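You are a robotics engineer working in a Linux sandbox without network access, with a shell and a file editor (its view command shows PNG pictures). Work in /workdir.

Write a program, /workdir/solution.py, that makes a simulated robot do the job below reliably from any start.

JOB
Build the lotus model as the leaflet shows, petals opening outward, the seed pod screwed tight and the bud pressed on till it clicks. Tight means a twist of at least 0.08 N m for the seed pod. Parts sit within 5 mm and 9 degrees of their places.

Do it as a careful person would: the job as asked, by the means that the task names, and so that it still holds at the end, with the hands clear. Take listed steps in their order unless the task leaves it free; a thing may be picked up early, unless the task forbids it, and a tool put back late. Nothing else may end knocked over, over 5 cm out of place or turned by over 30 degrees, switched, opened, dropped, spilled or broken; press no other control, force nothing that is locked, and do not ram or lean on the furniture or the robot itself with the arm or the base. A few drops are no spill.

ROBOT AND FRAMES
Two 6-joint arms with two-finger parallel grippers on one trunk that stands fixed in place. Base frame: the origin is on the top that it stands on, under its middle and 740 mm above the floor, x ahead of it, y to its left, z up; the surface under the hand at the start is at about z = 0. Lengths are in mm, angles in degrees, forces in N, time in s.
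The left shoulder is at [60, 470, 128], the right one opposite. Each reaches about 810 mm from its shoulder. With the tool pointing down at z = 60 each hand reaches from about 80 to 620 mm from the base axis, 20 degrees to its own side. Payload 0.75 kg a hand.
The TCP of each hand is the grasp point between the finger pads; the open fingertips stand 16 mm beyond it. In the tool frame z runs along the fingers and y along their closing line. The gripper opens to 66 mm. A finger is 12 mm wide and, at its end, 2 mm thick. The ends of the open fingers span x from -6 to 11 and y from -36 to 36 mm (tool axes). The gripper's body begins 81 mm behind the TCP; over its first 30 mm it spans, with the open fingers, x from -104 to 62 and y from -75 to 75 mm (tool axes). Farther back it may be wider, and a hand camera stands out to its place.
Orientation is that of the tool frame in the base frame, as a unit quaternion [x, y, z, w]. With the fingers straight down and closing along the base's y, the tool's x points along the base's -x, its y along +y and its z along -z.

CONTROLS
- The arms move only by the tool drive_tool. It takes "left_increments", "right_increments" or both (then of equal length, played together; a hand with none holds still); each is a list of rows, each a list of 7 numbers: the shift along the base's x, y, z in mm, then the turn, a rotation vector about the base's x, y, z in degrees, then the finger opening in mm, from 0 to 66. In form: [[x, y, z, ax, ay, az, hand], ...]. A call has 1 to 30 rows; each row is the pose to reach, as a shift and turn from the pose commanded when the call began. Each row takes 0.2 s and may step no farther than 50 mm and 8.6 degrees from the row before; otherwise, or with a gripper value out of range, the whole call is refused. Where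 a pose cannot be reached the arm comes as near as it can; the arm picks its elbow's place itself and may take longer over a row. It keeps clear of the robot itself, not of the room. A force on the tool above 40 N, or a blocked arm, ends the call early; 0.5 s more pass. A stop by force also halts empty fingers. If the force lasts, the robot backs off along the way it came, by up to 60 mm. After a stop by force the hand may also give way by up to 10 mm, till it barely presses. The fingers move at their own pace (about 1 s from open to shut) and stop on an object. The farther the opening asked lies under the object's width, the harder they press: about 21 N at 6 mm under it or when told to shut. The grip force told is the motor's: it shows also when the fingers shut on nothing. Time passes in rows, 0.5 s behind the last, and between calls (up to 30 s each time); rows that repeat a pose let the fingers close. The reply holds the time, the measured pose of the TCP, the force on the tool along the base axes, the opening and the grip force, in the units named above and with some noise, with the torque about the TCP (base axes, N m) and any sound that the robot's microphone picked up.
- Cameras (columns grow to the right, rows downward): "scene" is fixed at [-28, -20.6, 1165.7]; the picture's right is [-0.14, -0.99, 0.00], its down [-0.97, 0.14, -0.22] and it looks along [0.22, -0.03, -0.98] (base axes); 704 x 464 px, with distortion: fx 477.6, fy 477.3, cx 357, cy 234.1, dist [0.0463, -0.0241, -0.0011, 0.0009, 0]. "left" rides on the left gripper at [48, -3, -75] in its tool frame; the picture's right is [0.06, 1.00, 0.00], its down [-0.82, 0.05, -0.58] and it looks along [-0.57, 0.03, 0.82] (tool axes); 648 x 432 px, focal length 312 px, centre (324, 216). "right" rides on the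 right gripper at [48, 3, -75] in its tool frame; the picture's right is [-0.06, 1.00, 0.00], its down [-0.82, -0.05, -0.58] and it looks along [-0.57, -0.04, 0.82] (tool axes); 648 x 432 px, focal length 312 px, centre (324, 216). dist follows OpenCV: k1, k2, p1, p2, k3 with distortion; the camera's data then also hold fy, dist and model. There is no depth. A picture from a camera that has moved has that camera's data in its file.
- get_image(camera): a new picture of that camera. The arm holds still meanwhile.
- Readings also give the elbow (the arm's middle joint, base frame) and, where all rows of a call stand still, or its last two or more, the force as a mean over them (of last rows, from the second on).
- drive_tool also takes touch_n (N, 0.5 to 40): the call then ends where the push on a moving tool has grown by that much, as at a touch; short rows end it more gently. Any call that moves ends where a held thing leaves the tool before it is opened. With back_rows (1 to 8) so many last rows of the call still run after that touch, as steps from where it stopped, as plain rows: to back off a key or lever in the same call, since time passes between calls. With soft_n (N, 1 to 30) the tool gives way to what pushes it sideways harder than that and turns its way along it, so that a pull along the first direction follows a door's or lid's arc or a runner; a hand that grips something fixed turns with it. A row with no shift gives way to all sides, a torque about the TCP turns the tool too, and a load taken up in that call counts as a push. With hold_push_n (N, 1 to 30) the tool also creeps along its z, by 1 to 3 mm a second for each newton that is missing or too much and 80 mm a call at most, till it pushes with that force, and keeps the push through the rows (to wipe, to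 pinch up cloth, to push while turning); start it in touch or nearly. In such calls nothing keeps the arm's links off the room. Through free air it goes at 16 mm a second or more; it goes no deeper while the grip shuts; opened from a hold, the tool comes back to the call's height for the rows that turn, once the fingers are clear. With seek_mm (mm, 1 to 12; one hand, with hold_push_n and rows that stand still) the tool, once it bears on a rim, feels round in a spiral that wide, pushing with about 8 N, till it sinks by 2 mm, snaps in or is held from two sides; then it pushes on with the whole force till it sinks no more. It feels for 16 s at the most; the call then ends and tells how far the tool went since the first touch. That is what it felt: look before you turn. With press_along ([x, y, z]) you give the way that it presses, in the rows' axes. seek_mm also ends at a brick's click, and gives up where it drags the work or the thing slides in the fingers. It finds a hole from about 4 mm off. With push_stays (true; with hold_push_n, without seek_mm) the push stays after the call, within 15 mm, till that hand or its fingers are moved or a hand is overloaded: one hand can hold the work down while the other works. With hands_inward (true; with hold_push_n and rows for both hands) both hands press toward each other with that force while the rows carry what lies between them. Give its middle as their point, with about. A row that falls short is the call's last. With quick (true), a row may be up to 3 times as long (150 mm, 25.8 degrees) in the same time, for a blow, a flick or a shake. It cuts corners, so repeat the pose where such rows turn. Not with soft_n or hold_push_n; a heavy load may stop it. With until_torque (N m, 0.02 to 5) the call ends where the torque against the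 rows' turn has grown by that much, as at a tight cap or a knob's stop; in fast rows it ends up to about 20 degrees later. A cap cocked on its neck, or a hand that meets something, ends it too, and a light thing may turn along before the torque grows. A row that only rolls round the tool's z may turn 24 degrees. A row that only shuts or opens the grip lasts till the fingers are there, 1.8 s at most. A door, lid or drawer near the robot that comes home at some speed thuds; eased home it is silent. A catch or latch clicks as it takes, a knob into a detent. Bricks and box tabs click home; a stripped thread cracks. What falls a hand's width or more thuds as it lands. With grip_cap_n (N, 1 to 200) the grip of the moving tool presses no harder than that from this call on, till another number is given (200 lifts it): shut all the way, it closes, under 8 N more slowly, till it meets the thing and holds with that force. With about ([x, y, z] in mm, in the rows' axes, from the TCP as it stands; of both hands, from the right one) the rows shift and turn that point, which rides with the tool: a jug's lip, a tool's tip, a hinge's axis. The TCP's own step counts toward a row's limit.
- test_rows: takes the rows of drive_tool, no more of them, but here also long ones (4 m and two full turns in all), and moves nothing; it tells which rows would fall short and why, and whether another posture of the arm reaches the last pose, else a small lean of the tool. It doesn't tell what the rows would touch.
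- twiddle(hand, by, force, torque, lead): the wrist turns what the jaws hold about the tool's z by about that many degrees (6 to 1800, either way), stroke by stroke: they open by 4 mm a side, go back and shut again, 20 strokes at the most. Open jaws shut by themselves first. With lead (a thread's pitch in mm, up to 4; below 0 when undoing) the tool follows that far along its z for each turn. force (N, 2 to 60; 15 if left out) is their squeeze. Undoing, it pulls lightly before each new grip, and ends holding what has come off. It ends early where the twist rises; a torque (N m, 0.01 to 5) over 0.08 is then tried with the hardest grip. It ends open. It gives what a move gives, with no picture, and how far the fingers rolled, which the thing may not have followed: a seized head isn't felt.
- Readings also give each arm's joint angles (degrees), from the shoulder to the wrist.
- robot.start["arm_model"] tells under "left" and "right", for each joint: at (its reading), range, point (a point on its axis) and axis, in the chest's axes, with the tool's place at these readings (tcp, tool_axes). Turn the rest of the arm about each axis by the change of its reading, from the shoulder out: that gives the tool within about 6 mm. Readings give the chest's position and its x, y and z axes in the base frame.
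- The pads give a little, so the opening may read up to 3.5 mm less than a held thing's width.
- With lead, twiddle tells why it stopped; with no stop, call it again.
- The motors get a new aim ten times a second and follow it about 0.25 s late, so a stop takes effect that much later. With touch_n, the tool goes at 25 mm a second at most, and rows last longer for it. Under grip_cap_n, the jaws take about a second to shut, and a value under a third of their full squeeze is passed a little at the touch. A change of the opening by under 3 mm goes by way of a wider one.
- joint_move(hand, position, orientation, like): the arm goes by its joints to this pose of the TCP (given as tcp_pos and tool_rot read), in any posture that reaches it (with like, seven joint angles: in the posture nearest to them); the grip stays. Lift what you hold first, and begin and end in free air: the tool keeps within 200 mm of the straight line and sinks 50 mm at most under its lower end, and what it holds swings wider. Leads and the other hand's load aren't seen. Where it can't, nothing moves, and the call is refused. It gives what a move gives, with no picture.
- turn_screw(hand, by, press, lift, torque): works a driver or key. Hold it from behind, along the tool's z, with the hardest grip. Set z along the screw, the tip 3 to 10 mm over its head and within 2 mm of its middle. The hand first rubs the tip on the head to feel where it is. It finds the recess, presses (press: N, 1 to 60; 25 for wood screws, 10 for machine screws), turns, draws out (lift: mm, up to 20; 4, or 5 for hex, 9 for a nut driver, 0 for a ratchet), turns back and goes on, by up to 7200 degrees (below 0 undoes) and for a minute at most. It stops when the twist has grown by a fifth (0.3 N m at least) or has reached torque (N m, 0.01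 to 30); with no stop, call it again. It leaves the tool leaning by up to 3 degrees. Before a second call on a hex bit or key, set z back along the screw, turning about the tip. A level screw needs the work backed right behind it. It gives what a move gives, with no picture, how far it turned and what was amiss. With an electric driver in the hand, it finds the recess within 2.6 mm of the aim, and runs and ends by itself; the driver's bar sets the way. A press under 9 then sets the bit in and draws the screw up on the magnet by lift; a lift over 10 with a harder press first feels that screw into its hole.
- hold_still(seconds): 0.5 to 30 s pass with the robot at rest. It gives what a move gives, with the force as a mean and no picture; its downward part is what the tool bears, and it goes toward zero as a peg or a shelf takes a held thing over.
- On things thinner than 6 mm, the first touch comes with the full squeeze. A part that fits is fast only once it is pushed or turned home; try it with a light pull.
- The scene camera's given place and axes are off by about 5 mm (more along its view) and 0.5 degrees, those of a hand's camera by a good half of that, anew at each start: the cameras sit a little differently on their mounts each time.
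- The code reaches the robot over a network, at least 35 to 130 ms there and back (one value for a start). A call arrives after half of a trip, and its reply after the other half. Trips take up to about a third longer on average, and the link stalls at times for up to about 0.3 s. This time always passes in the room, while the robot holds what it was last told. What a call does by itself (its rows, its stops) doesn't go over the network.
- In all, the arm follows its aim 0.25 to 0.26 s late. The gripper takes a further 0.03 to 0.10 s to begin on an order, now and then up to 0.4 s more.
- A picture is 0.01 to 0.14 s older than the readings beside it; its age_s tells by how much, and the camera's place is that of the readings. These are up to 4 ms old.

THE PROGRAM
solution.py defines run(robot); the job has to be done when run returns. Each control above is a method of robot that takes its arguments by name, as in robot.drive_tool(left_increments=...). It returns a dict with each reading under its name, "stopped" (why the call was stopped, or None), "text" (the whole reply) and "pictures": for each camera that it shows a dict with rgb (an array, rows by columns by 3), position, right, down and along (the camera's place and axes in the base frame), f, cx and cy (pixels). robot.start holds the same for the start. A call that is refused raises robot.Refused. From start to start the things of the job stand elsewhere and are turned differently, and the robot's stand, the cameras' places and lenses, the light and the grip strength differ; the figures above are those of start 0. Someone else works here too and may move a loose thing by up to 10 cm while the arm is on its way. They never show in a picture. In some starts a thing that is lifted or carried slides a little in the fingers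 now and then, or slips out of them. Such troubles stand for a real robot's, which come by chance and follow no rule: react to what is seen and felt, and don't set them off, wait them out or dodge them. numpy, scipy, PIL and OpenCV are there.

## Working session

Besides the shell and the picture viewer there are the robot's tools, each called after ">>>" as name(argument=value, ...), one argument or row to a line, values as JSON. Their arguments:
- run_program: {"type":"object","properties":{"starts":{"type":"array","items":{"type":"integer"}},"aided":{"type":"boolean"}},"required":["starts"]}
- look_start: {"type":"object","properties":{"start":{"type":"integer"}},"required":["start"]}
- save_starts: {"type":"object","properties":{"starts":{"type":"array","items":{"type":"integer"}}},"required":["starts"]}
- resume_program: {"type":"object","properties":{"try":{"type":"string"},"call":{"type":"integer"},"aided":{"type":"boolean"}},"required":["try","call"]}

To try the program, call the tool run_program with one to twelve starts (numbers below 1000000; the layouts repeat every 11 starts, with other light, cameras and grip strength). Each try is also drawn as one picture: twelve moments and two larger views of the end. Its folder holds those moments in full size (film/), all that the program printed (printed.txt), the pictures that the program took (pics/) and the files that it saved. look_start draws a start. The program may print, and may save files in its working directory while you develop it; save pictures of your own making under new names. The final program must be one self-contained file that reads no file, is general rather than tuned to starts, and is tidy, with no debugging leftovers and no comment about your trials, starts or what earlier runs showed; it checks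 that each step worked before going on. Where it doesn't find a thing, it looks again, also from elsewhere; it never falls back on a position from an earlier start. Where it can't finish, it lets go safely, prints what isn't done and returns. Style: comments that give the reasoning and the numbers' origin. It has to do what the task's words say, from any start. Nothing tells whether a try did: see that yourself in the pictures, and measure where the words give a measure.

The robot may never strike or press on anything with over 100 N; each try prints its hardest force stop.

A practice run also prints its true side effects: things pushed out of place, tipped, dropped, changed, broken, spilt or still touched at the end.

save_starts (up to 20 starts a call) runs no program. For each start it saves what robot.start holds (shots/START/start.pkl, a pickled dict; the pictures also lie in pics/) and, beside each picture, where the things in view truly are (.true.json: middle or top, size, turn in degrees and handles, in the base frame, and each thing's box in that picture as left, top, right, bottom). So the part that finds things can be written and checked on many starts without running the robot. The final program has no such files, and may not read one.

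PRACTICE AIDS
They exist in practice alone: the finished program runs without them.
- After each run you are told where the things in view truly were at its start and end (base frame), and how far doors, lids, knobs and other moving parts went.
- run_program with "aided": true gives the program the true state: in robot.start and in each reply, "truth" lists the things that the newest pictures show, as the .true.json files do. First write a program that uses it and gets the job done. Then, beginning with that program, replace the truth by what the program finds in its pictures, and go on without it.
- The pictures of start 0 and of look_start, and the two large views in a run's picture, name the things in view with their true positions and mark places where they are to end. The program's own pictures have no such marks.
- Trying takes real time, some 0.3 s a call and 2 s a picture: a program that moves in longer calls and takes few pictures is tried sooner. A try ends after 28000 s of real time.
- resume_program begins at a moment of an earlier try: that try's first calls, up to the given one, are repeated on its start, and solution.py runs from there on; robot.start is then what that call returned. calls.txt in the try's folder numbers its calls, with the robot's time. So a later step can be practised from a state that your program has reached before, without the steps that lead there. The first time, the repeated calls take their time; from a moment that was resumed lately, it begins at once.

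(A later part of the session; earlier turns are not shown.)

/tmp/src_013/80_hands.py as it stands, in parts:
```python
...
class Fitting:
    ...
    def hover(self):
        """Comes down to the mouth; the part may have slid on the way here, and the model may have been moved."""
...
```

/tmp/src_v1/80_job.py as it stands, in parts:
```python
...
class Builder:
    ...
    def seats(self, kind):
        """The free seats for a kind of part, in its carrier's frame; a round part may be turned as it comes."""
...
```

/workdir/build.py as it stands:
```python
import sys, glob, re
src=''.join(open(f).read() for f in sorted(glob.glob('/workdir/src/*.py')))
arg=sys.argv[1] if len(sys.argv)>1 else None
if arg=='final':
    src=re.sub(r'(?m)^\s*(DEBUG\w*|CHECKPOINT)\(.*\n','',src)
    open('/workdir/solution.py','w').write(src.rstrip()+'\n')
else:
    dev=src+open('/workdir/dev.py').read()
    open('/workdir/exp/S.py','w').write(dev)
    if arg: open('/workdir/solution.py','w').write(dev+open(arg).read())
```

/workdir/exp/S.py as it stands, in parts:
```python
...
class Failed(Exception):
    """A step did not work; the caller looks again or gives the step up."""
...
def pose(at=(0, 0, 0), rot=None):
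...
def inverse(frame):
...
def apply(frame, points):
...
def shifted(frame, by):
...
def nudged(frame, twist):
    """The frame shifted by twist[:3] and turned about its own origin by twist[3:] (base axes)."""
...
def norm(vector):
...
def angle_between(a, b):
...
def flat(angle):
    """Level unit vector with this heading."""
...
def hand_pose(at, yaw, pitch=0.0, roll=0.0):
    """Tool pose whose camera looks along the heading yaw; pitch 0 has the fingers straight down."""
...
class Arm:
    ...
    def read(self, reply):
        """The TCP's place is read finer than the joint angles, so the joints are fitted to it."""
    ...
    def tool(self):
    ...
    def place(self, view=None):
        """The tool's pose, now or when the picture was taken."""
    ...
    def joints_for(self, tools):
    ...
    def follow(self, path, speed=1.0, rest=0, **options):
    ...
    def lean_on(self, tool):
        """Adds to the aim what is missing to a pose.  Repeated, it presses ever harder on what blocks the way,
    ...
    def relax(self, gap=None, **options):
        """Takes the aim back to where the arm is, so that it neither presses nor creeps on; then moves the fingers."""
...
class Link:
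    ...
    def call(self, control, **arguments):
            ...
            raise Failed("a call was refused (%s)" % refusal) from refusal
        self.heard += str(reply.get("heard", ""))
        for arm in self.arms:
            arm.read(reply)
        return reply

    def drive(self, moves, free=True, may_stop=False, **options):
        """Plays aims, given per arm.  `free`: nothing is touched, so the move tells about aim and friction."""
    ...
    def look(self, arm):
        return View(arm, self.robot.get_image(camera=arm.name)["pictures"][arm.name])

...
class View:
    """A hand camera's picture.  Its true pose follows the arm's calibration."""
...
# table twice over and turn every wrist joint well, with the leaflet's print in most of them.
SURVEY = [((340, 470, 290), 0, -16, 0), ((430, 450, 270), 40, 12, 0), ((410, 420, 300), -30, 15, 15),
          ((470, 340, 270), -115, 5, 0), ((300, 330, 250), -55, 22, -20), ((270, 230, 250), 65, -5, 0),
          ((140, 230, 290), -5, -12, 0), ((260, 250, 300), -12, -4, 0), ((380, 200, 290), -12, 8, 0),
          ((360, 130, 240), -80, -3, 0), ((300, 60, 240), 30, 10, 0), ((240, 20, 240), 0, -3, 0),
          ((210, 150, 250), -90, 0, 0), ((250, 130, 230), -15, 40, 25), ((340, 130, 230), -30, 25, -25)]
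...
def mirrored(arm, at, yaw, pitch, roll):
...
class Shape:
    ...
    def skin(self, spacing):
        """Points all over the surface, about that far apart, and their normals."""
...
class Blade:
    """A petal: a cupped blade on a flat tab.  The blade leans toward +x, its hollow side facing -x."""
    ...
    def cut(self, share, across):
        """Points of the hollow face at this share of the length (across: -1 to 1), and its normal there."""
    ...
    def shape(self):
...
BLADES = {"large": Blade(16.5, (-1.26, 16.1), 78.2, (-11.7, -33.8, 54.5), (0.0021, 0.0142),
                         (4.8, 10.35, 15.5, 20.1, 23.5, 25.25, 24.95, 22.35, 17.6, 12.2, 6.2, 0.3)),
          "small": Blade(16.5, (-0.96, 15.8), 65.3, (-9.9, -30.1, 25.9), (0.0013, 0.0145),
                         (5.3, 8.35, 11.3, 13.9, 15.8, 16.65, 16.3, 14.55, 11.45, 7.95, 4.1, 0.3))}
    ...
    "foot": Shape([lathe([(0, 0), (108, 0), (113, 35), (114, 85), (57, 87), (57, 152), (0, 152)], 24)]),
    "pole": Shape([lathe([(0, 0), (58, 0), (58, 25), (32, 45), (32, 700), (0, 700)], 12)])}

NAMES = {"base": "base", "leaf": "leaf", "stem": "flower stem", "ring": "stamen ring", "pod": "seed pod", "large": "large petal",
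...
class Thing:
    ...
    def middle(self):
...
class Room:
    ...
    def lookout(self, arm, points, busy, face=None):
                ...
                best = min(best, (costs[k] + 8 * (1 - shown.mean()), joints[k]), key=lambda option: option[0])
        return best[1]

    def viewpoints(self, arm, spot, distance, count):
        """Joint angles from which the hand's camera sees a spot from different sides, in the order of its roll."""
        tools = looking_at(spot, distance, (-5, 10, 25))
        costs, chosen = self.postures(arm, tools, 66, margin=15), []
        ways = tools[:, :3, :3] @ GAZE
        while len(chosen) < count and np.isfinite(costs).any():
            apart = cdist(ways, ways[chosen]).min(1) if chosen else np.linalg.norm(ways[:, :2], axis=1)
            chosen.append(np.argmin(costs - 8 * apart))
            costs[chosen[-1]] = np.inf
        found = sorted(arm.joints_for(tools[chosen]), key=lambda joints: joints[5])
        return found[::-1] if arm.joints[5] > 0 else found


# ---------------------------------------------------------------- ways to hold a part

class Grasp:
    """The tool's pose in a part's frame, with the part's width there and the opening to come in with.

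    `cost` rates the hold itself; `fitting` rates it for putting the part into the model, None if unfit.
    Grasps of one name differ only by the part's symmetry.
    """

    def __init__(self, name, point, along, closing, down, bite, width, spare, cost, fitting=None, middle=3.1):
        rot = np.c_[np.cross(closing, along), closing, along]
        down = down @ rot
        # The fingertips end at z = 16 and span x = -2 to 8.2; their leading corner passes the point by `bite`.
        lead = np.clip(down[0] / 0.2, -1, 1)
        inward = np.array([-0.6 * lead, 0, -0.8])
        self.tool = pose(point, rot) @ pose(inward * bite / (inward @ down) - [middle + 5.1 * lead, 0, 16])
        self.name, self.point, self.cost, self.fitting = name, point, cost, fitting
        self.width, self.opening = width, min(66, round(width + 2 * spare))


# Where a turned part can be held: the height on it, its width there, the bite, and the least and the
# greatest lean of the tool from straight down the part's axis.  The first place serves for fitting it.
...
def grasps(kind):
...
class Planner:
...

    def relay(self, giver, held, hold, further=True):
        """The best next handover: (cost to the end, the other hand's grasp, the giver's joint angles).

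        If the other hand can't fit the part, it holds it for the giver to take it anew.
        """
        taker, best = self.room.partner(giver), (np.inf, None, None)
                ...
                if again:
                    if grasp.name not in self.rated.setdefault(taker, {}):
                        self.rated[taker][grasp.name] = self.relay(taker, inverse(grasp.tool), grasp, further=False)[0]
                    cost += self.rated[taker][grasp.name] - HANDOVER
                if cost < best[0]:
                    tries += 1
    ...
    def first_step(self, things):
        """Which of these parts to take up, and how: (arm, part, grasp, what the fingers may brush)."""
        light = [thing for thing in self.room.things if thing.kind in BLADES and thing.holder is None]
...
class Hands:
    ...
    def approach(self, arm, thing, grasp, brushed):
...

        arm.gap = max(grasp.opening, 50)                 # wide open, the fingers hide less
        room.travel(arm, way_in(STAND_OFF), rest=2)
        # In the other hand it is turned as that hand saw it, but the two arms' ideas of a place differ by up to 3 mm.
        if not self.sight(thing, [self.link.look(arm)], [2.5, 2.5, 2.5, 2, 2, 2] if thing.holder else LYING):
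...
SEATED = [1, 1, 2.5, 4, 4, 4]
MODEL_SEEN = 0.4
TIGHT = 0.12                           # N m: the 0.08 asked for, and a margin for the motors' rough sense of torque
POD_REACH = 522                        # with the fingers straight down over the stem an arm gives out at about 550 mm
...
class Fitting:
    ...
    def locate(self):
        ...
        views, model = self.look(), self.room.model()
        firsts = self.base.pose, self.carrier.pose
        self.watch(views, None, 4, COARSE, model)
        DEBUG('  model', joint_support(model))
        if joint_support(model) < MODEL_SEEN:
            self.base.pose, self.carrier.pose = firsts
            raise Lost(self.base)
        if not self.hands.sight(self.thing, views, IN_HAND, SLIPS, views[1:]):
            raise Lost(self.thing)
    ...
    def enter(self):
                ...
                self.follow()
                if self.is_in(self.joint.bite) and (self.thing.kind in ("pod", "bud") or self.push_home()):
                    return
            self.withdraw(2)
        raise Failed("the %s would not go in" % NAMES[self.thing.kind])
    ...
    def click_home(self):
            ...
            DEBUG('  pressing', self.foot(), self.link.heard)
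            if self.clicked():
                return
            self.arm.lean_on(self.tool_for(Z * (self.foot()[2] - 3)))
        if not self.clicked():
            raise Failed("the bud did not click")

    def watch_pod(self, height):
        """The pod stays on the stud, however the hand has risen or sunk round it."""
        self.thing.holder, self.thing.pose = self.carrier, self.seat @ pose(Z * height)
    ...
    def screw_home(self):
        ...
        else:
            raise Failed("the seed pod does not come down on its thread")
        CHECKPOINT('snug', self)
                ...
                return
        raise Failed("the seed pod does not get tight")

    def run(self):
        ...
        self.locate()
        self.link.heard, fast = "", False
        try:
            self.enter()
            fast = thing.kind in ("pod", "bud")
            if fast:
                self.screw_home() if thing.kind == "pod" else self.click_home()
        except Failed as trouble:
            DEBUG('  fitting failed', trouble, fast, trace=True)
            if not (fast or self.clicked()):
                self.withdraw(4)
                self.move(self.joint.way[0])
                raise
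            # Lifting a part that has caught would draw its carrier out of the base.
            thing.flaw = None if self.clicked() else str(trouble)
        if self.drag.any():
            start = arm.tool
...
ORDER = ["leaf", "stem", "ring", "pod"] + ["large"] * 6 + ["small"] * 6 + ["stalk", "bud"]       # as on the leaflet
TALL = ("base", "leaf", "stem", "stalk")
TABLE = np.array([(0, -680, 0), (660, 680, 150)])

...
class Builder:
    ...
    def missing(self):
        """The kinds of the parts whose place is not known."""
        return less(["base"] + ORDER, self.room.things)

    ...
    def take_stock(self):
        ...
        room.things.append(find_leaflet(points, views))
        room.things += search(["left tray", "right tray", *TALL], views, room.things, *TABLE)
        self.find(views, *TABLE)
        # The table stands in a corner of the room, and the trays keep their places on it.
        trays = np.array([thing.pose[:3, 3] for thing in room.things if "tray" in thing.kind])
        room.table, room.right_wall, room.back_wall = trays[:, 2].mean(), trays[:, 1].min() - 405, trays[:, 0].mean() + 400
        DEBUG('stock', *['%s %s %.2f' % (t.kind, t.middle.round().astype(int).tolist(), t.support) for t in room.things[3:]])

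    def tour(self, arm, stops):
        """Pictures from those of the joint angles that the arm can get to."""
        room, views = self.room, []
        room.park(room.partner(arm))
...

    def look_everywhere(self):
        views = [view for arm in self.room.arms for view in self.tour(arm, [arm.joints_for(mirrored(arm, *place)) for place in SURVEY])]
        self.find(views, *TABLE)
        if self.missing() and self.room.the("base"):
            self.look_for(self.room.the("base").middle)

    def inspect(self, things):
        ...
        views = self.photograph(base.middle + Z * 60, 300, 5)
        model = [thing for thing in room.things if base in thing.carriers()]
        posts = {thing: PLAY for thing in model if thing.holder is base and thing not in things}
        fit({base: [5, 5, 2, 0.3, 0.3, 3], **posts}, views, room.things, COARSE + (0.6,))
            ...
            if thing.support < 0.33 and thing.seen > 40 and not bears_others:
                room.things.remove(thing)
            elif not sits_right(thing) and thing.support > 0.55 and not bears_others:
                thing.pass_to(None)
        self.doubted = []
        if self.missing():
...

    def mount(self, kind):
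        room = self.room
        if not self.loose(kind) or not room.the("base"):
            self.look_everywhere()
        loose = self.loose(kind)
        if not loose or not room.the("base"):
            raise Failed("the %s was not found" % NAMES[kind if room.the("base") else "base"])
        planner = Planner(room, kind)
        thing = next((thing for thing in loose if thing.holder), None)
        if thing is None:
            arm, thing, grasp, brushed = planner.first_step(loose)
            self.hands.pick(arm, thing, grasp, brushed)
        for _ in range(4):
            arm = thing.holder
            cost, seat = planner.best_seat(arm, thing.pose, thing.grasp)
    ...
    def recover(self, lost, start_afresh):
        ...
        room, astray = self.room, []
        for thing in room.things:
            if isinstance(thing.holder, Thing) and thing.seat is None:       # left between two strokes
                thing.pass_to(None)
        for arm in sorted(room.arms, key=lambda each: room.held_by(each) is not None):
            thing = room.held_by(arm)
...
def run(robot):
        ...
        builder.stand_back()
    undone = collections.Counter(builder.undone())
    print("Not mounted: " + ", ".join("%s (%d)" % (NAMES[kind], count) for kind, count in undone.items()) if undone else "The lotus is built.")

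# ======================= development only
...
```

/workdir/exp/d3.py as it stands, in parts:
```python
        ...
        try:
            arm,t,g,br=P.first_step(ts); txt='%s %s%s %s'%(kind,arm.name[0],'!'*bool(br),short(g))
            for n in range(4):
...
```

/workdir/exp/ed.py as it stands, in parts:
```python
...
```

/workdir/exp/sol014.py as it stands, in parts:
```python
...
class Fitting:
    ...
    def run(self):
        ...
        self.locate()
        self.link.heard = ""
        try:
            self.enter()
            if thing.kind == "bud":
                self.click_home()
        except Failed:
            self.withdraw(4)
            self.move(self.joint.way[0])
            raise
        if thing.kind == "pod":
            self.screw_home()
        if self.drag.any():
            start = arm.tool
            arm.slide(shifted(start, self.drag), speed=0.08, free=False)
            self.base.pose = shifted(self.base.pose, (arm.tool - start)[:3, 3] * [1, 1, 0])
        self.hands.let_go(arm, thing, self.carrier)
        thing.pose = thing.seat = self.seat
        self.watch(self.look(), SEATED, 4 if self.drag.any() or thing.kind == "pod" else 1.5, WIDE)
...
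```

```bash
cd /workdir; cat exp/v1.py; ls /tmp/known*.pkl; cat exp/g4.py; cat exp/d6.py; df -h /workdir | tail -1
```

```text
"""model validation at recorded hovers"""
import sys; sys.path.insert(0,'/workdir/exp')
from S import *
import S,glob,time
S.DEBUG=lambda *a,**k:0
run=sys.argv[1]; cks={int(f.split('/')[-1][:4]):f for f in glob.glob('/workdir/runs/%s/ck/*hover.ck'%run)}
start,g=records(run); pics={}
for n,(name,kw,r) in enumerate(g,1):
    for k in (1,2):
        if n-k in cks and name=='get_image': pics.setdefault(n-k,[]).append((kw['camera'],r))
rng=np.random.default_rng(0)
for n in sorted(cks)[::int(sys.argv[2])]:
    out=[]; ref=None
    for d in (0,8,16,30,60):
        F=restore(cks[n]); arms={a.name:a for a in F.link.arms}
        views=[View(arms[c],unpack(r)['pictures'][c]) for c,r in pics[n]]
        F.base.pose=nudged(F.base.pose,np.r_[flat(rng.uniform(0,360))*d,0,0,0]); t0=time.process_time()
        model=F.room.model(); F.watch(views,None,4,COARSE,model); at=(F.carrier.place()@F.seat)[:3,3]
        if ref is None: ref=at
        out.append('%.2f(%.0f)'%(joint_support(model),norm(at-ref)))
    print(run,n,F.thing.kind,len(views),*out,'%.1fs'%(time.process_time()-t0),sum(t.seen for t in model),flush=True)
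/tmp/known11.pkl
/tmp/known12.pkl
/tmp/known13.pkl
/tmp/known14.pkl
/tmp/known15.pkl
/tmp/known16.pkl
/tmp/known17.pkl
/tmp/known18.pkl
/tmp/known19.pkl
/tmp/known20.pkl
/tmp/known21.pkl
from g0 import *
def survey_of(s,run='009_start%d',ck='cal.ck'):
    link=restore('/workdir/runs/%s/%s'%(run%s,ck))
    for a in link.arms: a.white=table_colour([v for v in link.views if v.arm is a])
    for v in link.views:
        if not hasattr(v,'hands'):
            v.hands={a:(v.joints if a is v.arm else a.joints_for(mirrored(a,*HOME)),66.) for a in link.arms}; v.white=None
        v.locate()
    return link
def drawer(things,others=(),spacing=1.5):
    def draw(t,proj,v):
        for th in things:
            T=th.place(v); p,a,k=th.shape.outline(apply(inverse(T),v.eye),spacing); P=apply(T,p)
            ok=unhidden(v.eye,P+2*unit(v.eye-P),blockers(v,[o for o in others if o is not th]))
            for q,kk in zip(proj(P[ok]),k[ok]):
                if 0<=q[0]<t.shape[1]-1 and 0<=q[1]<t.shape[0]-1: t[int(q[1]+.5),int(q[0]+.5)]=[(255,0,0),(0,0,255),(0,255,255)][kk]
    return draw
def whole(views,things,out,cols=3,s=.8,others=()):
    d=drawer(things,others,2.5); tiles=[]
    for v in views:
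        t=cv2.resize(v.rgb,None,fx=s,fy=s); d(t,lambda p:(v.project(p)+.5)*s-.5,v); tiles.append(t)
    while len(tiles)%cols: tiles.append(np.zeros_like(tiles[0]))
    cv2.imwrite(out,np.vstack([np.hstack(tiles[i:i+cols]) for i in range(0,len(tiles),cols)])[...,::-1])
from d3 import *
def plan_view(room,out,extra=()):
    im=np.full((760,1500,3),255,np.uint8); px=lambda p:np.stack([750-p[...,1],700-p[...,0]],-1).round().astype(int)
    for t in room.things:
        P=apply(t.place(),t.shape.skin(4)[0]); c={'large':(200,0,200),'small':(255,100,100),'base':(200,100,0)}.get(t.kind,(0,140,0) if t.kind in NAMES else (150,150,150))
        if 'tray' in t.kind: P=P[(P[:,2]>12)|(P[:,2]<5)&(np.arange(len(P))%7==0)]
        for q in px(P): cv2.circle(im,tuple(map(int,q)),0,c,-1)
        if t.kind in NAMES: cv2.putText(im,t.kind,tuple(map(int,px(t.middle))),0,.4,(0,0,0))
    for a in room.arms: cv2.circle(im,tuple(map(int,px(a.shoulder))),522,(0,200,255)); 
    cv2.imwrite(out,im)
def built(s,upto):
    room=room_of(s)
    for kind in ORDER[:upto]:
        ts=[t for t in room.things if t.kind==kind and t.holder is None]; P=Planner(room,kind); t=ts[0]
        if kind in BLADES:
            try: t=P.first_step(ts)[1]
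            except Failed: pass
        t.holder,t.pose=P.carrier,P.seats[0]
        if kind=='stem':
            F=Fitting.__new__(Fitting); F.base=P.carrier; F.seat=t.pose; F.room=room; d=F.way_nearer(); F.base.pose=shifted(F.base.pose,d)
    return room
if __name__=='__main__':
    for s,n in ((11,15),(21,15),(17,2)): plan_view(built(s,n),'/tmp/pv%d.png'%s)
    ims=[cv2.imread('/tmp/pv%d.png'%s)[50:700] for s in (11,21,17)]; cv2.imwrite('/workdir/v/a.jpg',cv2.resize(np.vstack(ims),None,fx=.85,fy=.85,interpolation=cv2.INTER_AREA))
/dev/vda        252G   12G   70G  15% /
```

```bash
cd /workdir; export OMP_NUM_THREADS=1 OPENBLAS_NUM_THREADS=1; python3 build.py; cat > exp/v2.py <<'E'
"""model validation at recorded hovers"""
import sys; sys.path.insert(0,'/workdir/exp')
from S import *
import S,glob,time
S.DEBUG=lambda *a,**k:0
run=sys.argv[1]; cks={int(f.split('/')[-1][:4]):f for f in glob.glob('/workdir/runs/%s/ck/*hover.ck'%run)}
start,g=records(run); pics={}
for n,(name,kw,r) in enumerate(g,1):
    for k in (1,2):
        if n-k in cks and name=='get_image': pics.setdefault(n-k,[]).append((kw['camera'],r))
rng=np.random.default_rng(0)
for n in sorted(cks)[::int(sys.argv[2])]:
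    out=[]; ref=None
    for d in (0,0,8,16,16,24,40):
        F=restore(cks[n]); arms={a.name:a for a in F.link.arms}
        views=[View(arms[c],unpack(r)['pictures'][c]) for c,r in pics[n]]
        F.base.pose=nudged(F.base.pose,np.r_[flat(rng.uniform(0,360))*d,0,0,0]); t0=time.process_time()
        model=F.room.model()
        if ref is not None:
            fit({F.base:[12,12,1,.1,.1,4]},views,F.room.things,(18,13,9),model,views[1:])
            for v in views: v.shift=np.zeros(3)
        F.watch(views,None,4,COARSE,model); at=(F.carrier.place()@F.seat)[:3,3]
        if ref is None: ref=at
        out.append('%.2f(%.1f)'%(joint_support(model),norm(at-ref)))
    print(run,n,F.thing.kind,len(views),*out,'%.1fs'%(time.process_time()-t0),sum(t.seen for t in model),flush=True)
E
(python3 exp/v2.py 014_start23 3; python3 exp/v2.py 014_start29 3) > /tmp/a.txt 2>&1 & (python3 exp/v2.py 014_start36 3; python3 exp/v2.py 014_start38 2) > /tmp/b.txt 2>&1; wait; cat /tmp/a.txt /tmp/b.txt
```

```text
014_start23 74 leaf 2 0.66(0.0) 0.66(0.0) 0.66(0.0) 0.67(0.0) 0.67(0.1) 0.66(0.0) 0.06(39.3) 0.1s 132
014_start23 195 pod 2 0.80(0.0) 0.80(0.0) 0.80(0.0) 0.79(0.0) 0.80(0.0) 0.80(0.0) 0.11(22.7) 0.5s 574
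014_start23 455 large 2 0.67(0.0) 0.67(0.0) 0.67(0.0) 0.67(0.0) 0.67(0.0) 0.67(0.0) 0.12(35.7) 1.0s 764
014_start29 75 leaf 2 0.74(0.0) 0.74(0.0) 0.74(0.0) 0.74(0.0) 0.74(0.0) 0.74(0.0) 0.28(22.0) 0.1s 137
014_start29 162 pod 2 0.79(0.0) 0.79(0.0) 0.79(0.0) 0.79(0.0) 0.79(0.0) 0.44(9.1) 0.18(36.2) 0.5s 478
014_start29 378 large 2 0.74(0.0) 0.75(0.0) 0.75(0.0) 0.74(0.0) 0.75(0.0) 0.74(0.0) 0.12(34.8) 1.0s 777
014_start29 608 large 2 0.72(0.0) 0.72(0.0) 0.72(0.0) 0.72(0.0) 0.72(0.0) 0.72(0.0) 0.13(47.8) 0.9s 800
014_start29 748 small 2 0.65(0.0) 0.65(0.0) 0.65(0.0) 0.65(0.0) 0.65(0.0) 0.65(0.0) 0.17(32.8) 1.1s 884
014_start29 900 small 2 0.62(0.0) 0.62(0.0) 0.61(0.0) 0.62(0.0) 0.62(0.0) 0.37(12.1) 0.12(34.9) 1.3s 936
014_start29 972 stalk 2 0.62(0.0) 0.62(0.0) 0.61(0.0) 0.61(0.1) 0.62(0.1) 0.37(12.0) 0.14(41.0) 1.1s 582
014_start29 1095 bud 2 0.66(0.0) 0.64(9.4) 0.64(9.1) 0.64(9.8) 0.64(9.5) 0.65(0.5) 0.14(44.1) 1.0s 521
014_start36 75 leaf 2 0.72(0.0) 0.72(0.0) 0.72(0.0) 0.72(0.0) 0.72(0.0) 0.72(0.0) 0.06(41.6) 0.1s 132
014_start36 202 pod 2 0.74(0.0) 0.74(0.0) 0.74(0.0) 0.74(0.0) 0.74(0.0) 0.74(0.0) 0.09(30.8) 0.3s 605
014_start36 420 large 2 0.66(0.0) 0.66(0.0) 0.66(0.0) 0.66(0.0) 0.66(0.0) 0.66(0.0) 0.12(44.5) 0.5s 411
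014_start36 588 large 2 0.60(0.0) 0.60(0.0) 0.60(0.0) 0.60(0.0) 0.60(0.0) 0.60(0.0) 0.13(30.8) 0.8s 842
014_start36 729 small 2 0.55(0.0) 0.55(0.0) 0.55(0.0) 0.55(0.0) 0.55(0.0) 0.55(0.0) 0.12(33.7) 1.2s 1055
014_start36 859 small 2 0.59(0.0) 0.59(0.0) 0.59(0.0) 0.59(0.1) 0.59(0.0) 0.14(12.1) 0.11(28.3) 1.1s 651
014_start36 1070 small 2 0.60(0.0) 0.60(0.0) 0.60(0.0) 0.60(0.0) 0.60(0.0) 0.60(0.0) 0.14(40.4) 1.4s 916
014_start36 1186 small 2 0.51(0.0) 0.52(0.0) 0.52(0.1) 0.51(0.0) 0.51(0.0) 0.52(0.1) 0.12(37.3) 2.5s 1010
014_start36 1276 bud 2 0.63(0.0) 0.63(0.1) 0.63(0.0) 0.63(0.1) 0.63(0.2) 0.63(0.2) 0.25(22.5) 1.0s 521
014_start36 1419 bud 2 0.38(0.0) 0.39(7.2) 0.39(7.4) 0.38(0.9) 0.36(9.3) 0.31(6.2) 0.19(30.3) 1.1s 614
014_start36 1691 stalk 2 0.43(0.0) 0.43(0.2) 0.43(0.1) 0.43(0.1) 0.43(0.1) 0.26(15.8) 0.13(29.3) 1.3s 704
014_start38 75 leaf 2 0.65(0.0) 0.65(0.0) 0.65(0.0) 0.65(0.0) 0.65(0.0) 0.64(0.2) 0.39(8.9) 0.1s 128
014_start38 131 ring 2 0.76(0.0) 0.76(0.0) 0.76(0.0) 0.76(0.0) 0.76(0.0) 0.76(0.0) 0.08(40.7) 0.2s 628
014_start38 304 large 2 0.70(0.0) 0.70(0.0) 0.70(0.0) 0.70(0.0) 0.70(0.0) 0.70(0.0) 0.10(42.7) 0.3s 499
014_start38 413 large 2 0.71(0.0) 0.71(0.0) 0.71(0.0) 0.71(0.0) 0.71(0.0) 0.71(0.0) 0.09(36.5) 0.6s 740
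014_start38 538 large 2 0.64(0.0) 0.63(0.0) 0.64(0.0) 0.64(0.0) 0.64(0.0) 0.64(0.0) 0.12(34.9) 0.6s 569
014_start38 724 small 2 0.60(0.0) 0.60(0.0) 0.60(0.0) 0.60(0.0) 0.60(0.0) 0.60(0.0) 0.16(26.5) 0.9s 970
014_start38 841 small 2 0.56(0.0) 0.56(0.0) 0.56(0.0) 0.56(0.0) 0.56(0.0) 0.16(13.3) 0.11(37.5) 1.2s 1140
014_start38 933 small 2 0.61(0.0) 0.61(0.0) 0.61(0.0) 0.61(0.0) 0.61(0.0) 0.15(23.5) 0.16(34.8) 1.2s 840
014_start38 1033 small 2 0.57(0.0) 0.57(0.0) 0.57(0.0) 0.57(0.0) 0.57(0.0) 0.57(0.0) 0.12(29.9) 1.5s 889
014_start38 1091 bud 2 0.66(0.0) 0.66(0.1) 0.66(0.0) 0.66(0.0) 0.66(0.0) 0.66(0.0) 0.19(33.1) 1.0s 469
014_start38 1140 bud 2 0.68(0.0) 0.68(0.2) 0.68(0.0) 0.68(0.0) 0.68(0.0) 0.68(0.1) 0.17(33.1) 1.5s 908
014_start38 1278 stalk 2 0.64(0.0) 0.64(0.0) 0.64(0.1) 0.64(0.0) 0.64(0.1) 0.64(0.0) 0.14(42.3) 1.5s 1057
```

```bash
cd /workdir; awk '$1>=1040 && $1<=1180' runs/014_start29/log.txt | cut -c1-220; ls runs/014_start29/dv | awk -F_ '$1>=1095 && $1<=1112'
```

```text
1040  1790   peck 0 [0. 0.] felt=[-1.17 -4.88 17.37]
1043  1792   sight bud [np.float64(0.68), np.float64(0.54), np.float64(0.65)] moved=[-0.1  0.2  0.   1.1  1.8  0.6]
1043  1792   watch 0.69 0.66 0.05 foot=[-0.   -0.19 17.48] held=[-0.1  0.   0.1  0.1  0.1  0.2] base=[-0.6 -0.1  0.1  0.2] shift=[0.1 1.3 0.3]
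1044  1795   peck 1 [0. 0.] felt=[-0.64 -2.59 17.31]
1046  1799   peck 2 [0. 0.] felt=[-0.79 -4.75 17.17]
1049  1801   sight bud [np.float64(0.7), np.float64(0.66), np.float64(0.67)] moved=[-0.1 -0.3  0.1  0.2  0.9 -0.9]
1049  1801   watch 0.69 0.68 0.00 foot=[-0.03 -0.19 17.51] held=[-0.   0.   0.   0.   0.1  0. ] base=[-1.   0.1 -0.   0.3] shift=[0.2 1.3 0.3]
1050  1803   peck 3 [0.  1.1] felt=[-1.   -0.83 17.32]
1052  1807   peck 4 [-0.65 -0.89] felt=[-0.61 -5.88 16.98]
1055  1809   sight bud [np.float64(0.72), np.float64(0.52), np.float64(0.68)] moved=[-0.1  0.1 -0.1  0.2  1.2 -0.8]
1055  1809   watch 0.71 0.68 0.00 foot=[ 0.03 -0.15 17.66] held=[ 0.  -0.  -0.  -0.2 -0.  -0.3] base=[-0.4  0.1 -0.   0.2] shift=[0.  1.4 0.1]
1056  1812   peck 5 [1.05 0.34] felt=[-0.14 -3.7  17.2 ]
1058  1816   peck 6 [-1.05  0.34] felt=[-2.03 -3.79 17.06]
1061  1818   sight bud [np.float64(0.57), np.float64(0.54), np.float64(0.69)] moved=[-0.4  0.2 -0.2  0.2  0.7 -0.4]
1061  1818   watch 0.72 0.67 0.00 foot=[-0.   -0.17 17.62] held=[-0.   0.  -0.  -0.1  0.  -0.1] base=[-0.1 -0.1 -0.  -0. ] shift=[-0.   1.   0.2]
1062  1821   peck 7 [ 0.65 -0.89] felt=[-0.78 -5.   17.44]
1064  1825   peck 8 [0. 0.] felt=[-1.14 -4.24 17.44]
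1067  1827   sight bud [np.float64(0.71), np.float64(0.68), np.float64(0.67)] moved=[ 0.1 -0.2  0.  -0.4  0.5 -0.7]
1067  1827   watch 0.71 0.65 0.00 foot=[-0.06 -0.2  17.95] held=[ 0.  -0.  -0.  -0.  -0.  -0.1] base=[-0.3 -0.1 -0.2  0. ] shift=[-0.   1.   0.1]
1068  1830   peck 9 [0. 2.] felt=[-1.38 -0.82 17.7 ]
1070  1834   peck 10 [-0.88 -1.8 ] felt=[-1.73 -6.24 17.36]
1073  1836   sight bud [np.float64(0.67), np.float64(0.65), np.float64(0.65)] moved=[-0.3  0.1 -0.2 -0.3 -1.1 -0.9]
1073  1836   watch 0.66 0.68 0.00 foot=[-0.16 -0.38 17.8 ] held=[-0.  -0.   0.  -0.1 -0.  -0.2] base=[-0.1 -0.  -0.   0. ] shift=[0.2 1.9 0.1]
1074  1838   peck 11 [1.58 1.23] felt=[-0.2  -0.71 17.85]
1076  1842   peck 12 [-1.96 -0.42] felt=[-2.97 -5.24 17.36]
1079  1844   sight bud [np.float64(0.71), np.float64(0.68), np.float64(0.69)] moved=[-0.2  0.1 -0.3 -0.3  0.9 -0.6]
1079  1844   watch 0.72 0.65 0.00 foot=[-0.1  -0.1  18.07] held=[ 0. -0. -0. -0. -0. -0.] base=[-0.3 -0.1 -0.1  0.1] shift=[0.1 1.1 0.1]
1080  1847   peck 13 [ 1.94 -0.48] felt=[-0.32 -4.36 17.79]
1082  1851   peck 14 [-1.53  1.29] felt=[-1.83 -3.36 17.72]
1085  1853   sight bud [np.float64(0.75)] moved=[-0.2 -0.4 -0.1  1.   0.9  0.8]
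1085  1853   watch 0.74 0.68 0.00 foot=[-0.03 -0.04 18.15] held=[ 0.  -0.  -0.   0.1 -0.   0.1] base=[-0.2 -0.  -0.1  0. ] shift=[0.1 1.2 0.1]
1086  1856   peck 15 [ 0.81 -1.83] felt=[-1.   -6.62 17.82]
1087  1858 TROUBLE the bud would not go in where=enter:2012 < run:2084 < mount:2234 < build:2273
1091  1862 next left fit=0.03 relay=inf grasp=None at=None
1093  1867 lookout [ 43.86  28.96  51.93  20.28  67.15 -32.8 ] drag=[0. 0. 0.]
1097  1872   watch 0.62 0.00 foot=[-0.85 -0.55 30.36] held=[ 1.1 -0.7 -0.   0.7  1.  -0.3] base=[-5.8  2.5 -2.   2. ] shift=[-0.   0.7 -0.7]
1097  1872   sight bud [np.float64(0.73)] moved=[-0.1  0.7  0.1  0.2  0.1 -0.5]
1097  1872   watch 0.74 0.62 0.00 foot=[-0.26 -0.3  30.74] held=[-0.   0.  -0.  -0.1  0.  -0.1] base=[ 0.  -0.1 -0.2 -0. ] shift=[-0.2  1.3 -0.1]
1100  1875   sight bud [np.float64(0.72)] moved=[-0.3 -0.5 -0.2  0.4  2.6  0.6]
1100  1875   watch 0.70 0.57 0.00 foot=[-0.37 -0.81 20.82] held=[-0.   0.   0.   0.   0.   0.1] base=[-0.9  0.2 -0.1  0.2] shift=[-0.2  1.3 -0. ]
1101  1878   peck 0 [0. 0.] felt=[-1.33 -0.32 20.73]
1104  1880   sight bud [np.float64(0.68), np.float64(0.67), np.float64(0.65)] moved=[ 0.3  0.1 -0.2 -1.8  2.2 -1.7]
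1104  1880   watch 0.70 0.60 0.00 foot=[-0.39 -0.61 20.63] held=[-0.1  0.   0.1 -0.4  0.1 -0.4] base=[-0.3  0.  -0.   0.1] shift=[-0.4  0.9  0.2]
1105  1884   peck 1 [0. 0.] felt=[-2.06 -4.71 19.97]
1107  1888   peck 2 [0. 0.] felt=[-2.33 -4.75 19.43]
1110  1891   sight bud [np.float64(0.69), np.float64(0.64), np.float64(0.66)] moved=[-0.4 -0.1 -0.8 -1.1  3.3 -0.2]
1110  1891   watch 0.68 0.39 0.00 foot=[-1.48 -2.1  20.25] held=[-0.   0.   0.  -0.4  0.1 -0.4] base=[-0.6  0.1  0.1  0.1] shift=[-0.4  0.9  0.3]
1111  1894 TROUBLE the bud stalk is not where it was where=watch:1973 < follow:1987 < enter:2004 < run:2084 < mount:2234
1132  1930 inspect base 0.39
1132  1930 TROUBLE in recover the base was not found again where=inspect:2197 < recover:2257 < _logged:2440
1132  1930 plan left [172. 246.  22.] round 0 30 0 cost=0.29 brushed=0
1134  1936   sight bud [np.float64(0.12)] moved=[-5.3 -3.6  0.8 -0.1  1.6 -0.7]
1134  1936 TROUBLE the bud is not where it was where=approach:1799 < pick:1824 < mount:2225 < build:2273
1148  1957 found; missing []
1148  1957 plan left [142. 254.  16.] round 0 45 0 cost=0.41 brushed=0
1151  1967   sight bud [np.float64(0.83)] moved=[ 0.9 -0.  -0.9 -0.6  0.1 -0.2]
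1153  1971   at grasp 0.18 [ 0.03  0.27  0.    0.06 -0.01 -0.05]
1155  1973   gripped round 0 45 0 opening=31.1 width=33.2
1157  1975   sight bud [np.float64(0.84)] moved=[ 0.2  0.4 -0.8  0.2 -0.8  0.5]
1157  1975 next left fit=0.11 relay=inf grasp=None at=None
1159  1982 lookout [ 44.21  38.88  39.36  19.66  69.49 -31.39] drag=[0. 0. 0.]
1163  1988   watch 0.22 0.00 foot=[ 5.92  3.81 31.16] held=[-2.5  2.3  0.2 -2.1 -2.4  0. ] base=[ 3.   0.   0.1 -0.4] shift=[-1.9 -0.  -0.2]
1163  1988 TROUBLE the bud stalk is not where it was where=watch:1973 < locate:1978 < run:2081 < mount:2234 < build:2273
1178  2006 inspect base 0.65
1178  2006 found; missing ['stalk']
1097_sight_bud_l.jpg
1097_sight_bud_r.jpg
1097_watch_bud_l.jpg
1097_watch_bud_r.jpg
1100_sight_bud_l.jpg
1100_sight_bud_r.jpg
1100_watch_bud_l.jpg
1100_watch_bud_r.jpg
1104_sight_bud_l.jpg
1104_sight_bud_r.jpg
1104_watch_bud_l.jpg
1104_watch_bud_r.jpg
1110_sight_bud_l.jpg
1110_sight_bud_r.jpg
1110_watch_bud_l.jpg
1110_watch_bud_r.jpg
```

```bash
cd /workdir/exp; cat > /tmp/p1.py <<'E'
from ed import sub
# locate
sub('80_hands.py','''        firsts = self.base.pose, self.carrier.pose
        self.watch(views, None, 4, COARSE, model)
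        DEBUG('  model', joint_support(model))
        if joint_support(model) < MODEL_SEEN:
''','''        firsts = self.base.pose, self.carrier.pose
        fit({self.base: [12, 12, 1, 0.1, 0.1, 4]}, views, self.room.things, (18, 13, 9), model)
        self.watch(views, None, 4, COARSE, model)
        DEBUG('  model', joint_support(model), moved=norm(self.base.pose[:3, 3] - firsts[0][:3, 3]))
        # The whole model gets a support of 0.5 to 0.8; a fit that has run to a wrong place may get 0.45.
        if joint_support(model) < (0.35 if norm(self.base.pose[:3, 3] - firsts[0][:3, 3]) < 5 else 0.5):
''')
sub('80_hands.py','MODEL_SEEN = 0.4\n','')
# bud
sub('80_hands.py','''                if self.is_in(self.joint.bite) and (self.thing.kind in ("pod", "bud") or self.push_home()):
                    return
''','''                home = {"pod": lambda: True, "bud": self.click_home}.get(self.thing.kind, self.push_home)
                if self.is_in(self.joint.bite) and home() or self.clicked():
                    return
''')
sub('80_hands.py','''            if self.clicked():
                return
            self.arm.lean_on(self.tool_for(Z * (self.foot()[2] - 3)))
        if not self.clicked():
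            raise Failed("the bud did not click")
''','''            if self.clicked():
                return True
            self.arm.lean_on(self.tool_for(Z * (self.foot()[2] - 3)))
        self.arm.relax()
        self.follow()
        self.thing.flaw = "the bud was not heard to click" if self.is_in(self.joint.mouth - 1.6) and not self.clicked() else None
        return bool(self.thing.flaw)
''')
sub('80_hands.py','''        self.link.heard, fast = "", False
        try:
            self.enter()
            fast = thing.kind in ("pod", "bud")
            if fast:
                self.screw_home() if thing.kind == "pod" else self.click_home()
        except Failed as trouble:
            DEBUG('  fitting failed', trouble, fast, trace=True)
            if not (fast or self.clicked()):
                self.withdraw(4)
                self.move(self.joint.way[0])
                raise
            # Lifting a part that has caught would draw its carrier out of the base.
            thing.flaw = None if self.clicked() else str(trouble)
''','''        self.link.heard = ""
        # A pod or bud that has caught is never lifted again: it would draw its carrier out of the base.
        try:
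            self.enter()
        except Failed:
            DEBUG('  fitting failed', trace=True)
            if not self.clicked():
                self.withdraw(4)
                self.move(self.joint.way[0])
                raise
        if thing.kind == "pod":
            try:
                self.screw_home()
            except Failed as trouble:
                DEBUG('  screwing failed', trouble, trace=True)
                thing.flaw = "the seed pod is not tight, as %s" % trouble
''')
sub('80_hands.py','the seed pod does not come down on its thread','it does not come down on its thread')
sub('80_hands.py','the seed pod does not get tight','the twist does not rise')
sub('20_arm.py','''        self.heard += str(reply.get("heard", ""))
        for arm in self.arms:
            arm.read(reply)
        return reply
''','''        self.heard += str(reply.get("heard", ""))
        for arm in self.arms:
            if arm.name + "_tcp_pos" in reply:
                arm.read(reply)
        return reply
''')
sub('20_arm.py','''View(arm, self.robot.get_image(camera=arm.name)["pictures"][arm.name])''','''View(arm, self.call("get_image", camera=arm.name)["pictures"][arm.name])''')
# relay depth
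sub('75_plan.py','''    def relay(self, giver, held, hold, further=True):
        """The best next handover: (cost to the end, the other hand's grasp, the giver's joint angles).

        If the other hand can't fit the part, it holds it for the giver to take it anew.
''','''    def relay(self, giver, held, hold, further=2):
        """The best next handover: (cost to the end, the other hand's grasp, the giver's joint angles).

        If the other hand can't fit the part, it holds it for the giver to take it anew; so many `further` times at most.
''')
sub('75_plan.py','''                    if grasp.name not in self.rated.setdefault(taker, {}):
                        self.rated[taker][grasp.name] = self.relay(taker, inverse(grasp.tool), grasp, further=False)[0]
                    cost += self.rated[taker][grasp.name] - HANDOVER
''','''                    if (taker, grasp.name, further) not in self.rated:
                        self.rated[taker, grasp.name, further] = self.relay(taker, inverse(grasp.tool), grasp, further - 1)[0]
                    cost += self.rated[taker, grasp.name, further] - HANDOVER
''')
sub('75_plan.py','''(arm, part, grasp, what the fingers may brush)."""''','''(arm, part, grasp, what the fingers may brush), or None."""''')
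sub('75_plan.py','''                return best[1]
        raise Failed("no way was found to take up the %s" % NAMES[self.kind])
''','''                return best[1]
        return None

    def better_places(self, petal):
        """Shifts over the table that meet nothing and leave the petal easy to take, the best first."""
        room, points, rated = self.room, apply(petal.pose, petal.shape.skin(5)[0]), []
        others = np.vstack([apply(thing.place(), thing.shape.skin(6)[0]) for thing in room.things if thing is not petal])
        others = cKDTree(others[(others[:, 2] > points[:, 2].min() + 3) & (others[:, 2] < points[:, 2].max() + 5), :2])
        for length, angle in itertools.product((25, 50, 75), range(0, 360, 30)):
            shift = length * flat(angle)
            gaps = [others.query((points + shift * share)[:, :2])[0].min() for share in np.linspace(0, 1, length // 5)]
            if min(gaps) > min(gaps[0], 5) - 1:
                there = Thing(petal.kind, shifted(petal.pose, shift))
                costs = sorted(cost for arm in room.arms for cost, _ in self.picks(arm, there, [petal], 0.8))
                if costs:
                    rated.append((np.mean((costs + [15] * 12)[:12]) + length / 50, shift))
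        return [shift for _, shift in sorted(rated, key=lambda option: option[0])]

    def way_to_drag(self, petals):
        """How to draw one of these petals to a better place: (arm, petal, where the fingertips press, shift)."""
        room = self.room
        for petal in petals:
            (point,), normal = BLADES[petal.kind].cut(0.5, [0])
            point, back = point - normal * Blade.THICK * (petal.pose[2, :3] @ normal < 0), petal.pose[:3, :3].T
            turns = [back @ hand_pose(0 * X, yaw, pitch, roll)[:3, :3]
                     for yaw in range(0, 360, 30) for pitch in (0, 20, 40) for roll in range(0, 360, 45)]
            touches = [Grasp("press", point, turn[:, 2], turn[:, 1], -back[:, 2], 0, 0, 1, 0) for turn in turns]
            tools = petal.pose @ np.array([touch.tool for touch in touches])
            for shift, arm in itertools.product(self.better_places(petal)[:6], room.arms):
                costs = sum(room.postures(arm, tools + pose(shift * share) - np.eye(4), 2, skip=[petal]) for share in np.linspace(0, 1, 5))
                for k in np.argsort(costs)[:min(12, np.isfinite(costs).sum())]:
                    if all(room.way_out(arm, arm.joints_for(shifted(tools[k], by)), 2, STAND_OFF, [petal]) for by in (0 * X, shift)):
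                        DEBUG('drag', arm.name, petal.middle.round(), shift.round(), cost=costs[k])
                        return arm, petal, touches[k], shift
        return None
''')
sub('80_hands.py','''        arm.gap = max(grasp.opening, 50)                 # wide open, the fingers hide less
        room.travel(arm, way_in(STAND_OFF), rest=2)
''','''        waiting = way_in(STAND_OFF)
        arm.gap = 50 if room.clearance(arm, waiting, 50)[0] > 4 and grasp.opening < 50 else grasp.opening      # open, they hide less
        room.travel(arm, waiting, rest=2)
''')
# job
sub('90_job.py','''TALL = ("base", "leaf", "stem", "stalk")
''','''FIXTURES = ["left tray", "right tray", "base"]
TALL = FIXTURES + ["leaf", "stem", "stalk"]
''')
sub('90_job.py','''        """The kinds of the parts whose place is not known."""
        return less(["base"] + ORDER, self.room.things)''','''        """The kinds of the things whose place is not known."""
        return less(FIXTURES + ORDER, self.room.things)''')
sub('90_job.py','''        room.things += search(["left tray", "right tray", *TALL], views, room.things, *TABLE)
        self.find(views, *TABLE)
        # The table stands in a corner of the room, and the trays keep their places on it.
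        trays = np.array([thing.pose[:3, 3] for thing in room.things if "tray" in thing.kind])
        room.table, room.right_wall, room.back_wall = trays[:, 2].mean(), trays[:, 1].min() - 405, trays[:, 0].mean() + 400
''','''        self.find(views, *TABLE)
        if self.missing():
            self.look_everywhere()
        if not all(room.the(kind) for kind in FIXTURES):
            raise Failed("the base and the two trays were not all found")
        # The table stands in a corner of the room, and the trays keep their places on it.
        left, right = (room.the(kind).pose[:3, 3] for kind in FIXTURES[:2])
        room.table, room.right_wall, room.back_wall = (left[2] + right[2]) / 2, right[1] - 405, (left[0] + right[0]) / 2 + 400
''')
sub('90_job.py','''    def look_everywhere(self):
        views = [view for arm in self.room.arms for view in self.tour(arm, [arm.joints_for(mirrored(arm, *place)) for place in SURVEY])]
        self.find(views, *TABLE)
        if self.missing() and self.room.the("base"):
            self.look_for(self.room.the("base").middle)
''','''    def find_anew(self, thing):
        self.room.things.remove(thing)
        self.look_for(thing.middle)

    def look_everywhere(self):
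        """Goes over the whole table again, from somewhat other places; a petal that fitted badly may be of the other size."""
        room, views = self.room, []
        for arm in room.arms:
            tools = [nudged(mirrored(arm, *place), room.chance.normal(size=6) * [20, 20, 0, 4, 4, 15]) for place in SURVEY]
            views += self.tour(arm, arm.joints_for(np.array(tools)))
        room.things[:] = [thing for thing in room.things if thing.holder or thing.kind not in BLADES or thing.support > 0.65]
        self.find(views, *TABLE)
        if self.missing() and room.the("base"):
            self.look_for(room.the("base").middle)
''')
sub('90_job.py','''        model = [thing for thing in room.things if base in thing.carriers()]
''','''        model = room.model()
''')
sub('90_job.py','''            elif not sits_right(thing) and thing.support > 0.55 and not bears_others:
                thing.pass_to(None)
''','''            elif not sits_right(thing) and thing.support > 0.55:
                if bears_others or thing.kind in ("pod", "bud"):
                    thing.flaw = "the %s sits askew or too high" % NAMES[thing.kind]
                else:
                    thing.pass_to(None)
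''')
sub('90_job.py','''        if not self.loose(kind) or not room.the("base"):
            self.look_everywhere()
        loose = self.loose(kind)
        if not loose or not room.the("base"):
            raise Failed("the %s was not found" % NAMES[kind if room.the("base") else "base"])
        planner = Planner(room, kind)
        thing = next((thing for thing in loose if thing.holder), None)
        if thing is None:
            arm, thing, grasp, brushed = planner.first_step(loose)
            self.hands.pick(arm, thing, grasp, brushed)
        for _ in range(4):
''','''        if not self.loose(kind):
            self.look_everywhere()
        loose = self.loose(kind)
        if not loose:
            raise Failed("the %s was not found" % NAMES[kind])
        planner = Planner(room, kind)
        thing = next((thing for thing in loose if thing.holder), None) or self.take_up(planner, loose)
        for _ in range(6):
''')
sub('90_job.py','''    def mount(self, kind):
''','''    def take_up(self, planner, things):
        """Picks one of these parts.  A petal that can't be got at, or has thrice slipped away, is first drawn elsewhere."""
        room, kind = self.room, planner.kind
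        hopeful = [thing for thing in things if sum(norm(tool[:3, 3] - thing.middle) < 45 for tool in room.mishaps) < 3]
        step = planner.first_step(hopeful if kind in BLADES else things)
        if step is None and kind in BLADES:
            room.mishaps.clear()
            way = planner.way_to_drag(things)
            if way:
                self.hands.drag(*way)
                self.find_anew(way[1])
            step = planner.first_step(self.loose(kind))
        if step is None:
            raise Failed("no way was found to take up the %s" % NAMES[kind])
        self.hands.pick(*step)
        return step[1]

    def mount(self, kind):
''')
sub('90_job.py','''        for thing in room.things:
            if isinstance(thing.holder, Thing) and thing.seat is None:       # left between two strokes
                thing.pass_to(None)
''','')
sub('90_job.py','''            room.things.remove(thing)
            self.look_for(thing.middle)

    def build''','''            self.find_anew(thing)

    def build''')
sub('90_job.py','''    undone = collections.Counter(builder.undone())
    print("Not mounted: " + ", ".join("%s (%d)" % (NAMES[kind], count) for kind, count in undone.items()) if undone else "The lotus is built.")
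''','''    faults = ["not mounted: %s (%d)" % (NAMES[kind], count) for kind, count in collections.Counter(builder.undone()).items()]
    faults += [thing.flaw for thing in builder.mounted() if thing.flaw]
    print("Not done: %s." % "; ".join(faults) if faults else "The lotus is built.")
''')
sub('30_calib.py','''SURVEY = [((340, 470, 290), 0, -16, 0), ((430, 450, 270), 40, 12, 0),''','''SURVEY = [((280, 450, 260), 105, 0, 0), ((390, 430, 280), 125, 0, 0),
          ((340, 470, 290), 0, -16, 0), ((430, 450, 270), 40, 12, 0),''')
sub('45_parts.py','(32, 45), (32, 700)','(40, 45), (40, 700)')
E
python3 /tmp/p1.py 2>&1 | tail -3 || true; PYTHONPATH=. python3 /tmp/p1.py; cd ..; python3 build.py; python3 - <<'E'
import sys; sys.path.insert(0,'/workdir/exp')
from S import *
start,g=records('014_start38')
for name,kw,r in g:
    if name=='get_image': print(list(r)); break
E
```

```text
  File "/tmp/p1.py", line 1, in <module>
    from ed import sub
ModuleNotFoundError: No module named 'ed'
['stopped', 'taken', 'pictures']
```

```bash
cd /workdir/exp; export OMP_NUM_THREADS=1 OPENBLAS_NUM_THREADS=1; python3 - <<'E'
s=open('d3.py').read()
s=s.replace("""            arm,t,g,br=P.first_step(ts); txt=""","""            step=P.first_step(ts)
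            if step is None and kind in BLADES:
                way=P.way_to_drag(ts)
                if way:
                    out.append('drag petal %s %s by %s lean %.0f (%.0fs)'%(way[0].name,way[1].middle.round(),way[3].round(),angle_between((way[1].pose@way[2].tool)[:3,2],-Z),time.process_time()-t1)); way[1].pose=shifted(way[1].pose,way[3]); step=P.first_step(ts)
            if step is None: raise Failed('x')
            arm,t,g,br=step; txt=""")
open('d3.py','w').write(s)
E
(for s in 11 17 13 15 19 12; do python3 d3.py $s; done) > /tmp/a.txt 2>&1 & (for s in 21 20 14 16 18; do python3 d3.py $s; done) > /tmp/b.txt 2>&1; wait; cat /tmp/a.txt /tmp/b.txt
```

```text
L 0 9s drag [0. 0. 0.]; pod r r0,0,0 r0.0 (0s); large r! a0.65,0,1,0,1,3 > flat,-1,30 l0.7 (0s); small r a0.55,0,1,15,1,3 > end,0,0 > flat,1,0 r0.0 (0s); drag petal right [ 450. -352.    3.] by [ 38. -65.   0.] lean 40 (1s); small r a0.55,0,1,-15,1,3 > end,0,0 > flat,-1,0 r0.0 (1s)
L 6 12s drag [-10. -17.   0.]; pod l r0,0,0 > r0,-90,0 > r1,-90,0 > r0,0,0 r0.1 (2s)
L 2 20s drag [-9.  5.  0.]; pod l r0,0,0 l0.1 (0s); large l a0.55,22,1,15,1,5 > end,180,0 > flat,1,-30 l0.7 (5s); small r a0.55,-22,1,30,1,3 > end,0,0 > flat,1,0 r0.0 (1s); small r! tab,1,-15,1,2 > a0.55,0,1,-15,-1,8 > flat,1,15 r0.2 (7s)
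L 4 8s drag [-7.  7.  0.]; pod l r0,0,0 l0.0 (0s); large l a0.55,22,-1,0,1,8 > end,0,0 > flat,-1,0 l0.0 (0s); large l a0.55,0,1,-15,1,3 > end,180,0 > flat,-1,-30 l0.7 (1s); small r a0.55,0,1,-15,1,3 > end,180,0 > flat,1,15 r0.4 (0s)
L 8 9s drag [0. 0. 0.]; pod l r0,0,0 l0.0 (0s); small r a0.65,0,-1,-30,1,3 > flat,-1,30 l2.9 (0s); stalk FAIL (1s)
L 1 9s drag [0. 0. 0.]; pod l r0,105,0 > r1,-90,0 > r0,0,0 l0.0 (1s); large l a0.55,22,1,30,1,8 > end,0,-40 > flat,1,-45 l1.7 (1s); small r a0.55,22,1,-30,1,5 > flat,1,-30 l2.1 (0s)
L 10 15s drag [-5.  9.  0.]; pod l r0,0,0 l0.1 (0s); small r a0.55,0,1,-15,1,3 > end,180,0 > flat,1,0 r0.0 (0s); drag petal right [487. -53.   3.] by [-43. -25.   0.] lean 20 (1s)
L 9 11s drag [-35.  20.   0.]; pod l r0,-30,0 > r0,105,0 > r0,0,0 l0.1 (1s)
L 3 11s drag [0. 0. 0.]; pod l r0,90,0 > r1,-90,0 > r0,0,0 l0.0 (0s); small r a0.55,0,-1,0,1,3 > flat,1,-30 l0.9 (0s); small l! a0.55,22,-1,15,1,5 > end,90,0 > flat,-1,30 l1.0 (2s)
L 5 9s drag [0. 0. 0.]; pod l r0,0,0 l0.0 (0s)
L 7 9s drag [0. 0. 0.]; pod l r0,0,0 l0.0 (0s); small r a0.55,0,1,-15,1,3 > flat,1,15 l0.2 (0s); small r! tab,-1,0,1,5 > a0.55,0,1,-15,-1,8 > flat,1,15 r0.4 (1s); stalk FAIL (1s)
```

```bash
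cd /workdir/exp; export OMP_NUM_THREADS=1 OPENBLAS_NUM_THREADS=1; cat > /tmp/t.py <<'E'
from d6 import *
for s in (18,19,11,12,13,14,15,16,17,20,21):
    room=built(s,16); t=room.the('stalk'); P=Planner(room,'stalk')
    print('L',s%11,t.middle.round(),'tilt %.0f'%angle_between(t.pose[:3,2],Z),'hole',(P.carrier.pose@P.seats[0])[:3,3].round(),'stem',room.the('stem').middle.round(),'mounted',sum(x.holder is not None for x in room.things))
    for arm in room.arms:
        pk=P.picks(arm,t,[t],.8); fin={g.name:round(P.finish_cost(arm,g),1) for g in grasps('stalk') if g.fitting is not None}
        print('   ',arm.name,len(pk),min([c for c,g in pk]+[99]),fin)
E
PYTHONPATH=. python3 /tmp/t.py
```

```text
Traceback (most recent call last):
  File "/tmp/t.py", line 1, in <module>
    from d6 import *
  File "/workdir/exp/d6.py", line 1, in <module>
    from d3 import *
  File "/workdir/exp/d3.py", line 1, in <module>
    from g4 import *
  File "/workdir/exp/g4.py", line 1, in <module>
    from g0 import *
  File "/workdir/exp/g0.py", line 2, in <module>
    from S import *
  File "/workdir/exp/S.py", line 11, in <module>
    import cv2
ModuleNotFoundError: No module named 'cv2'
```

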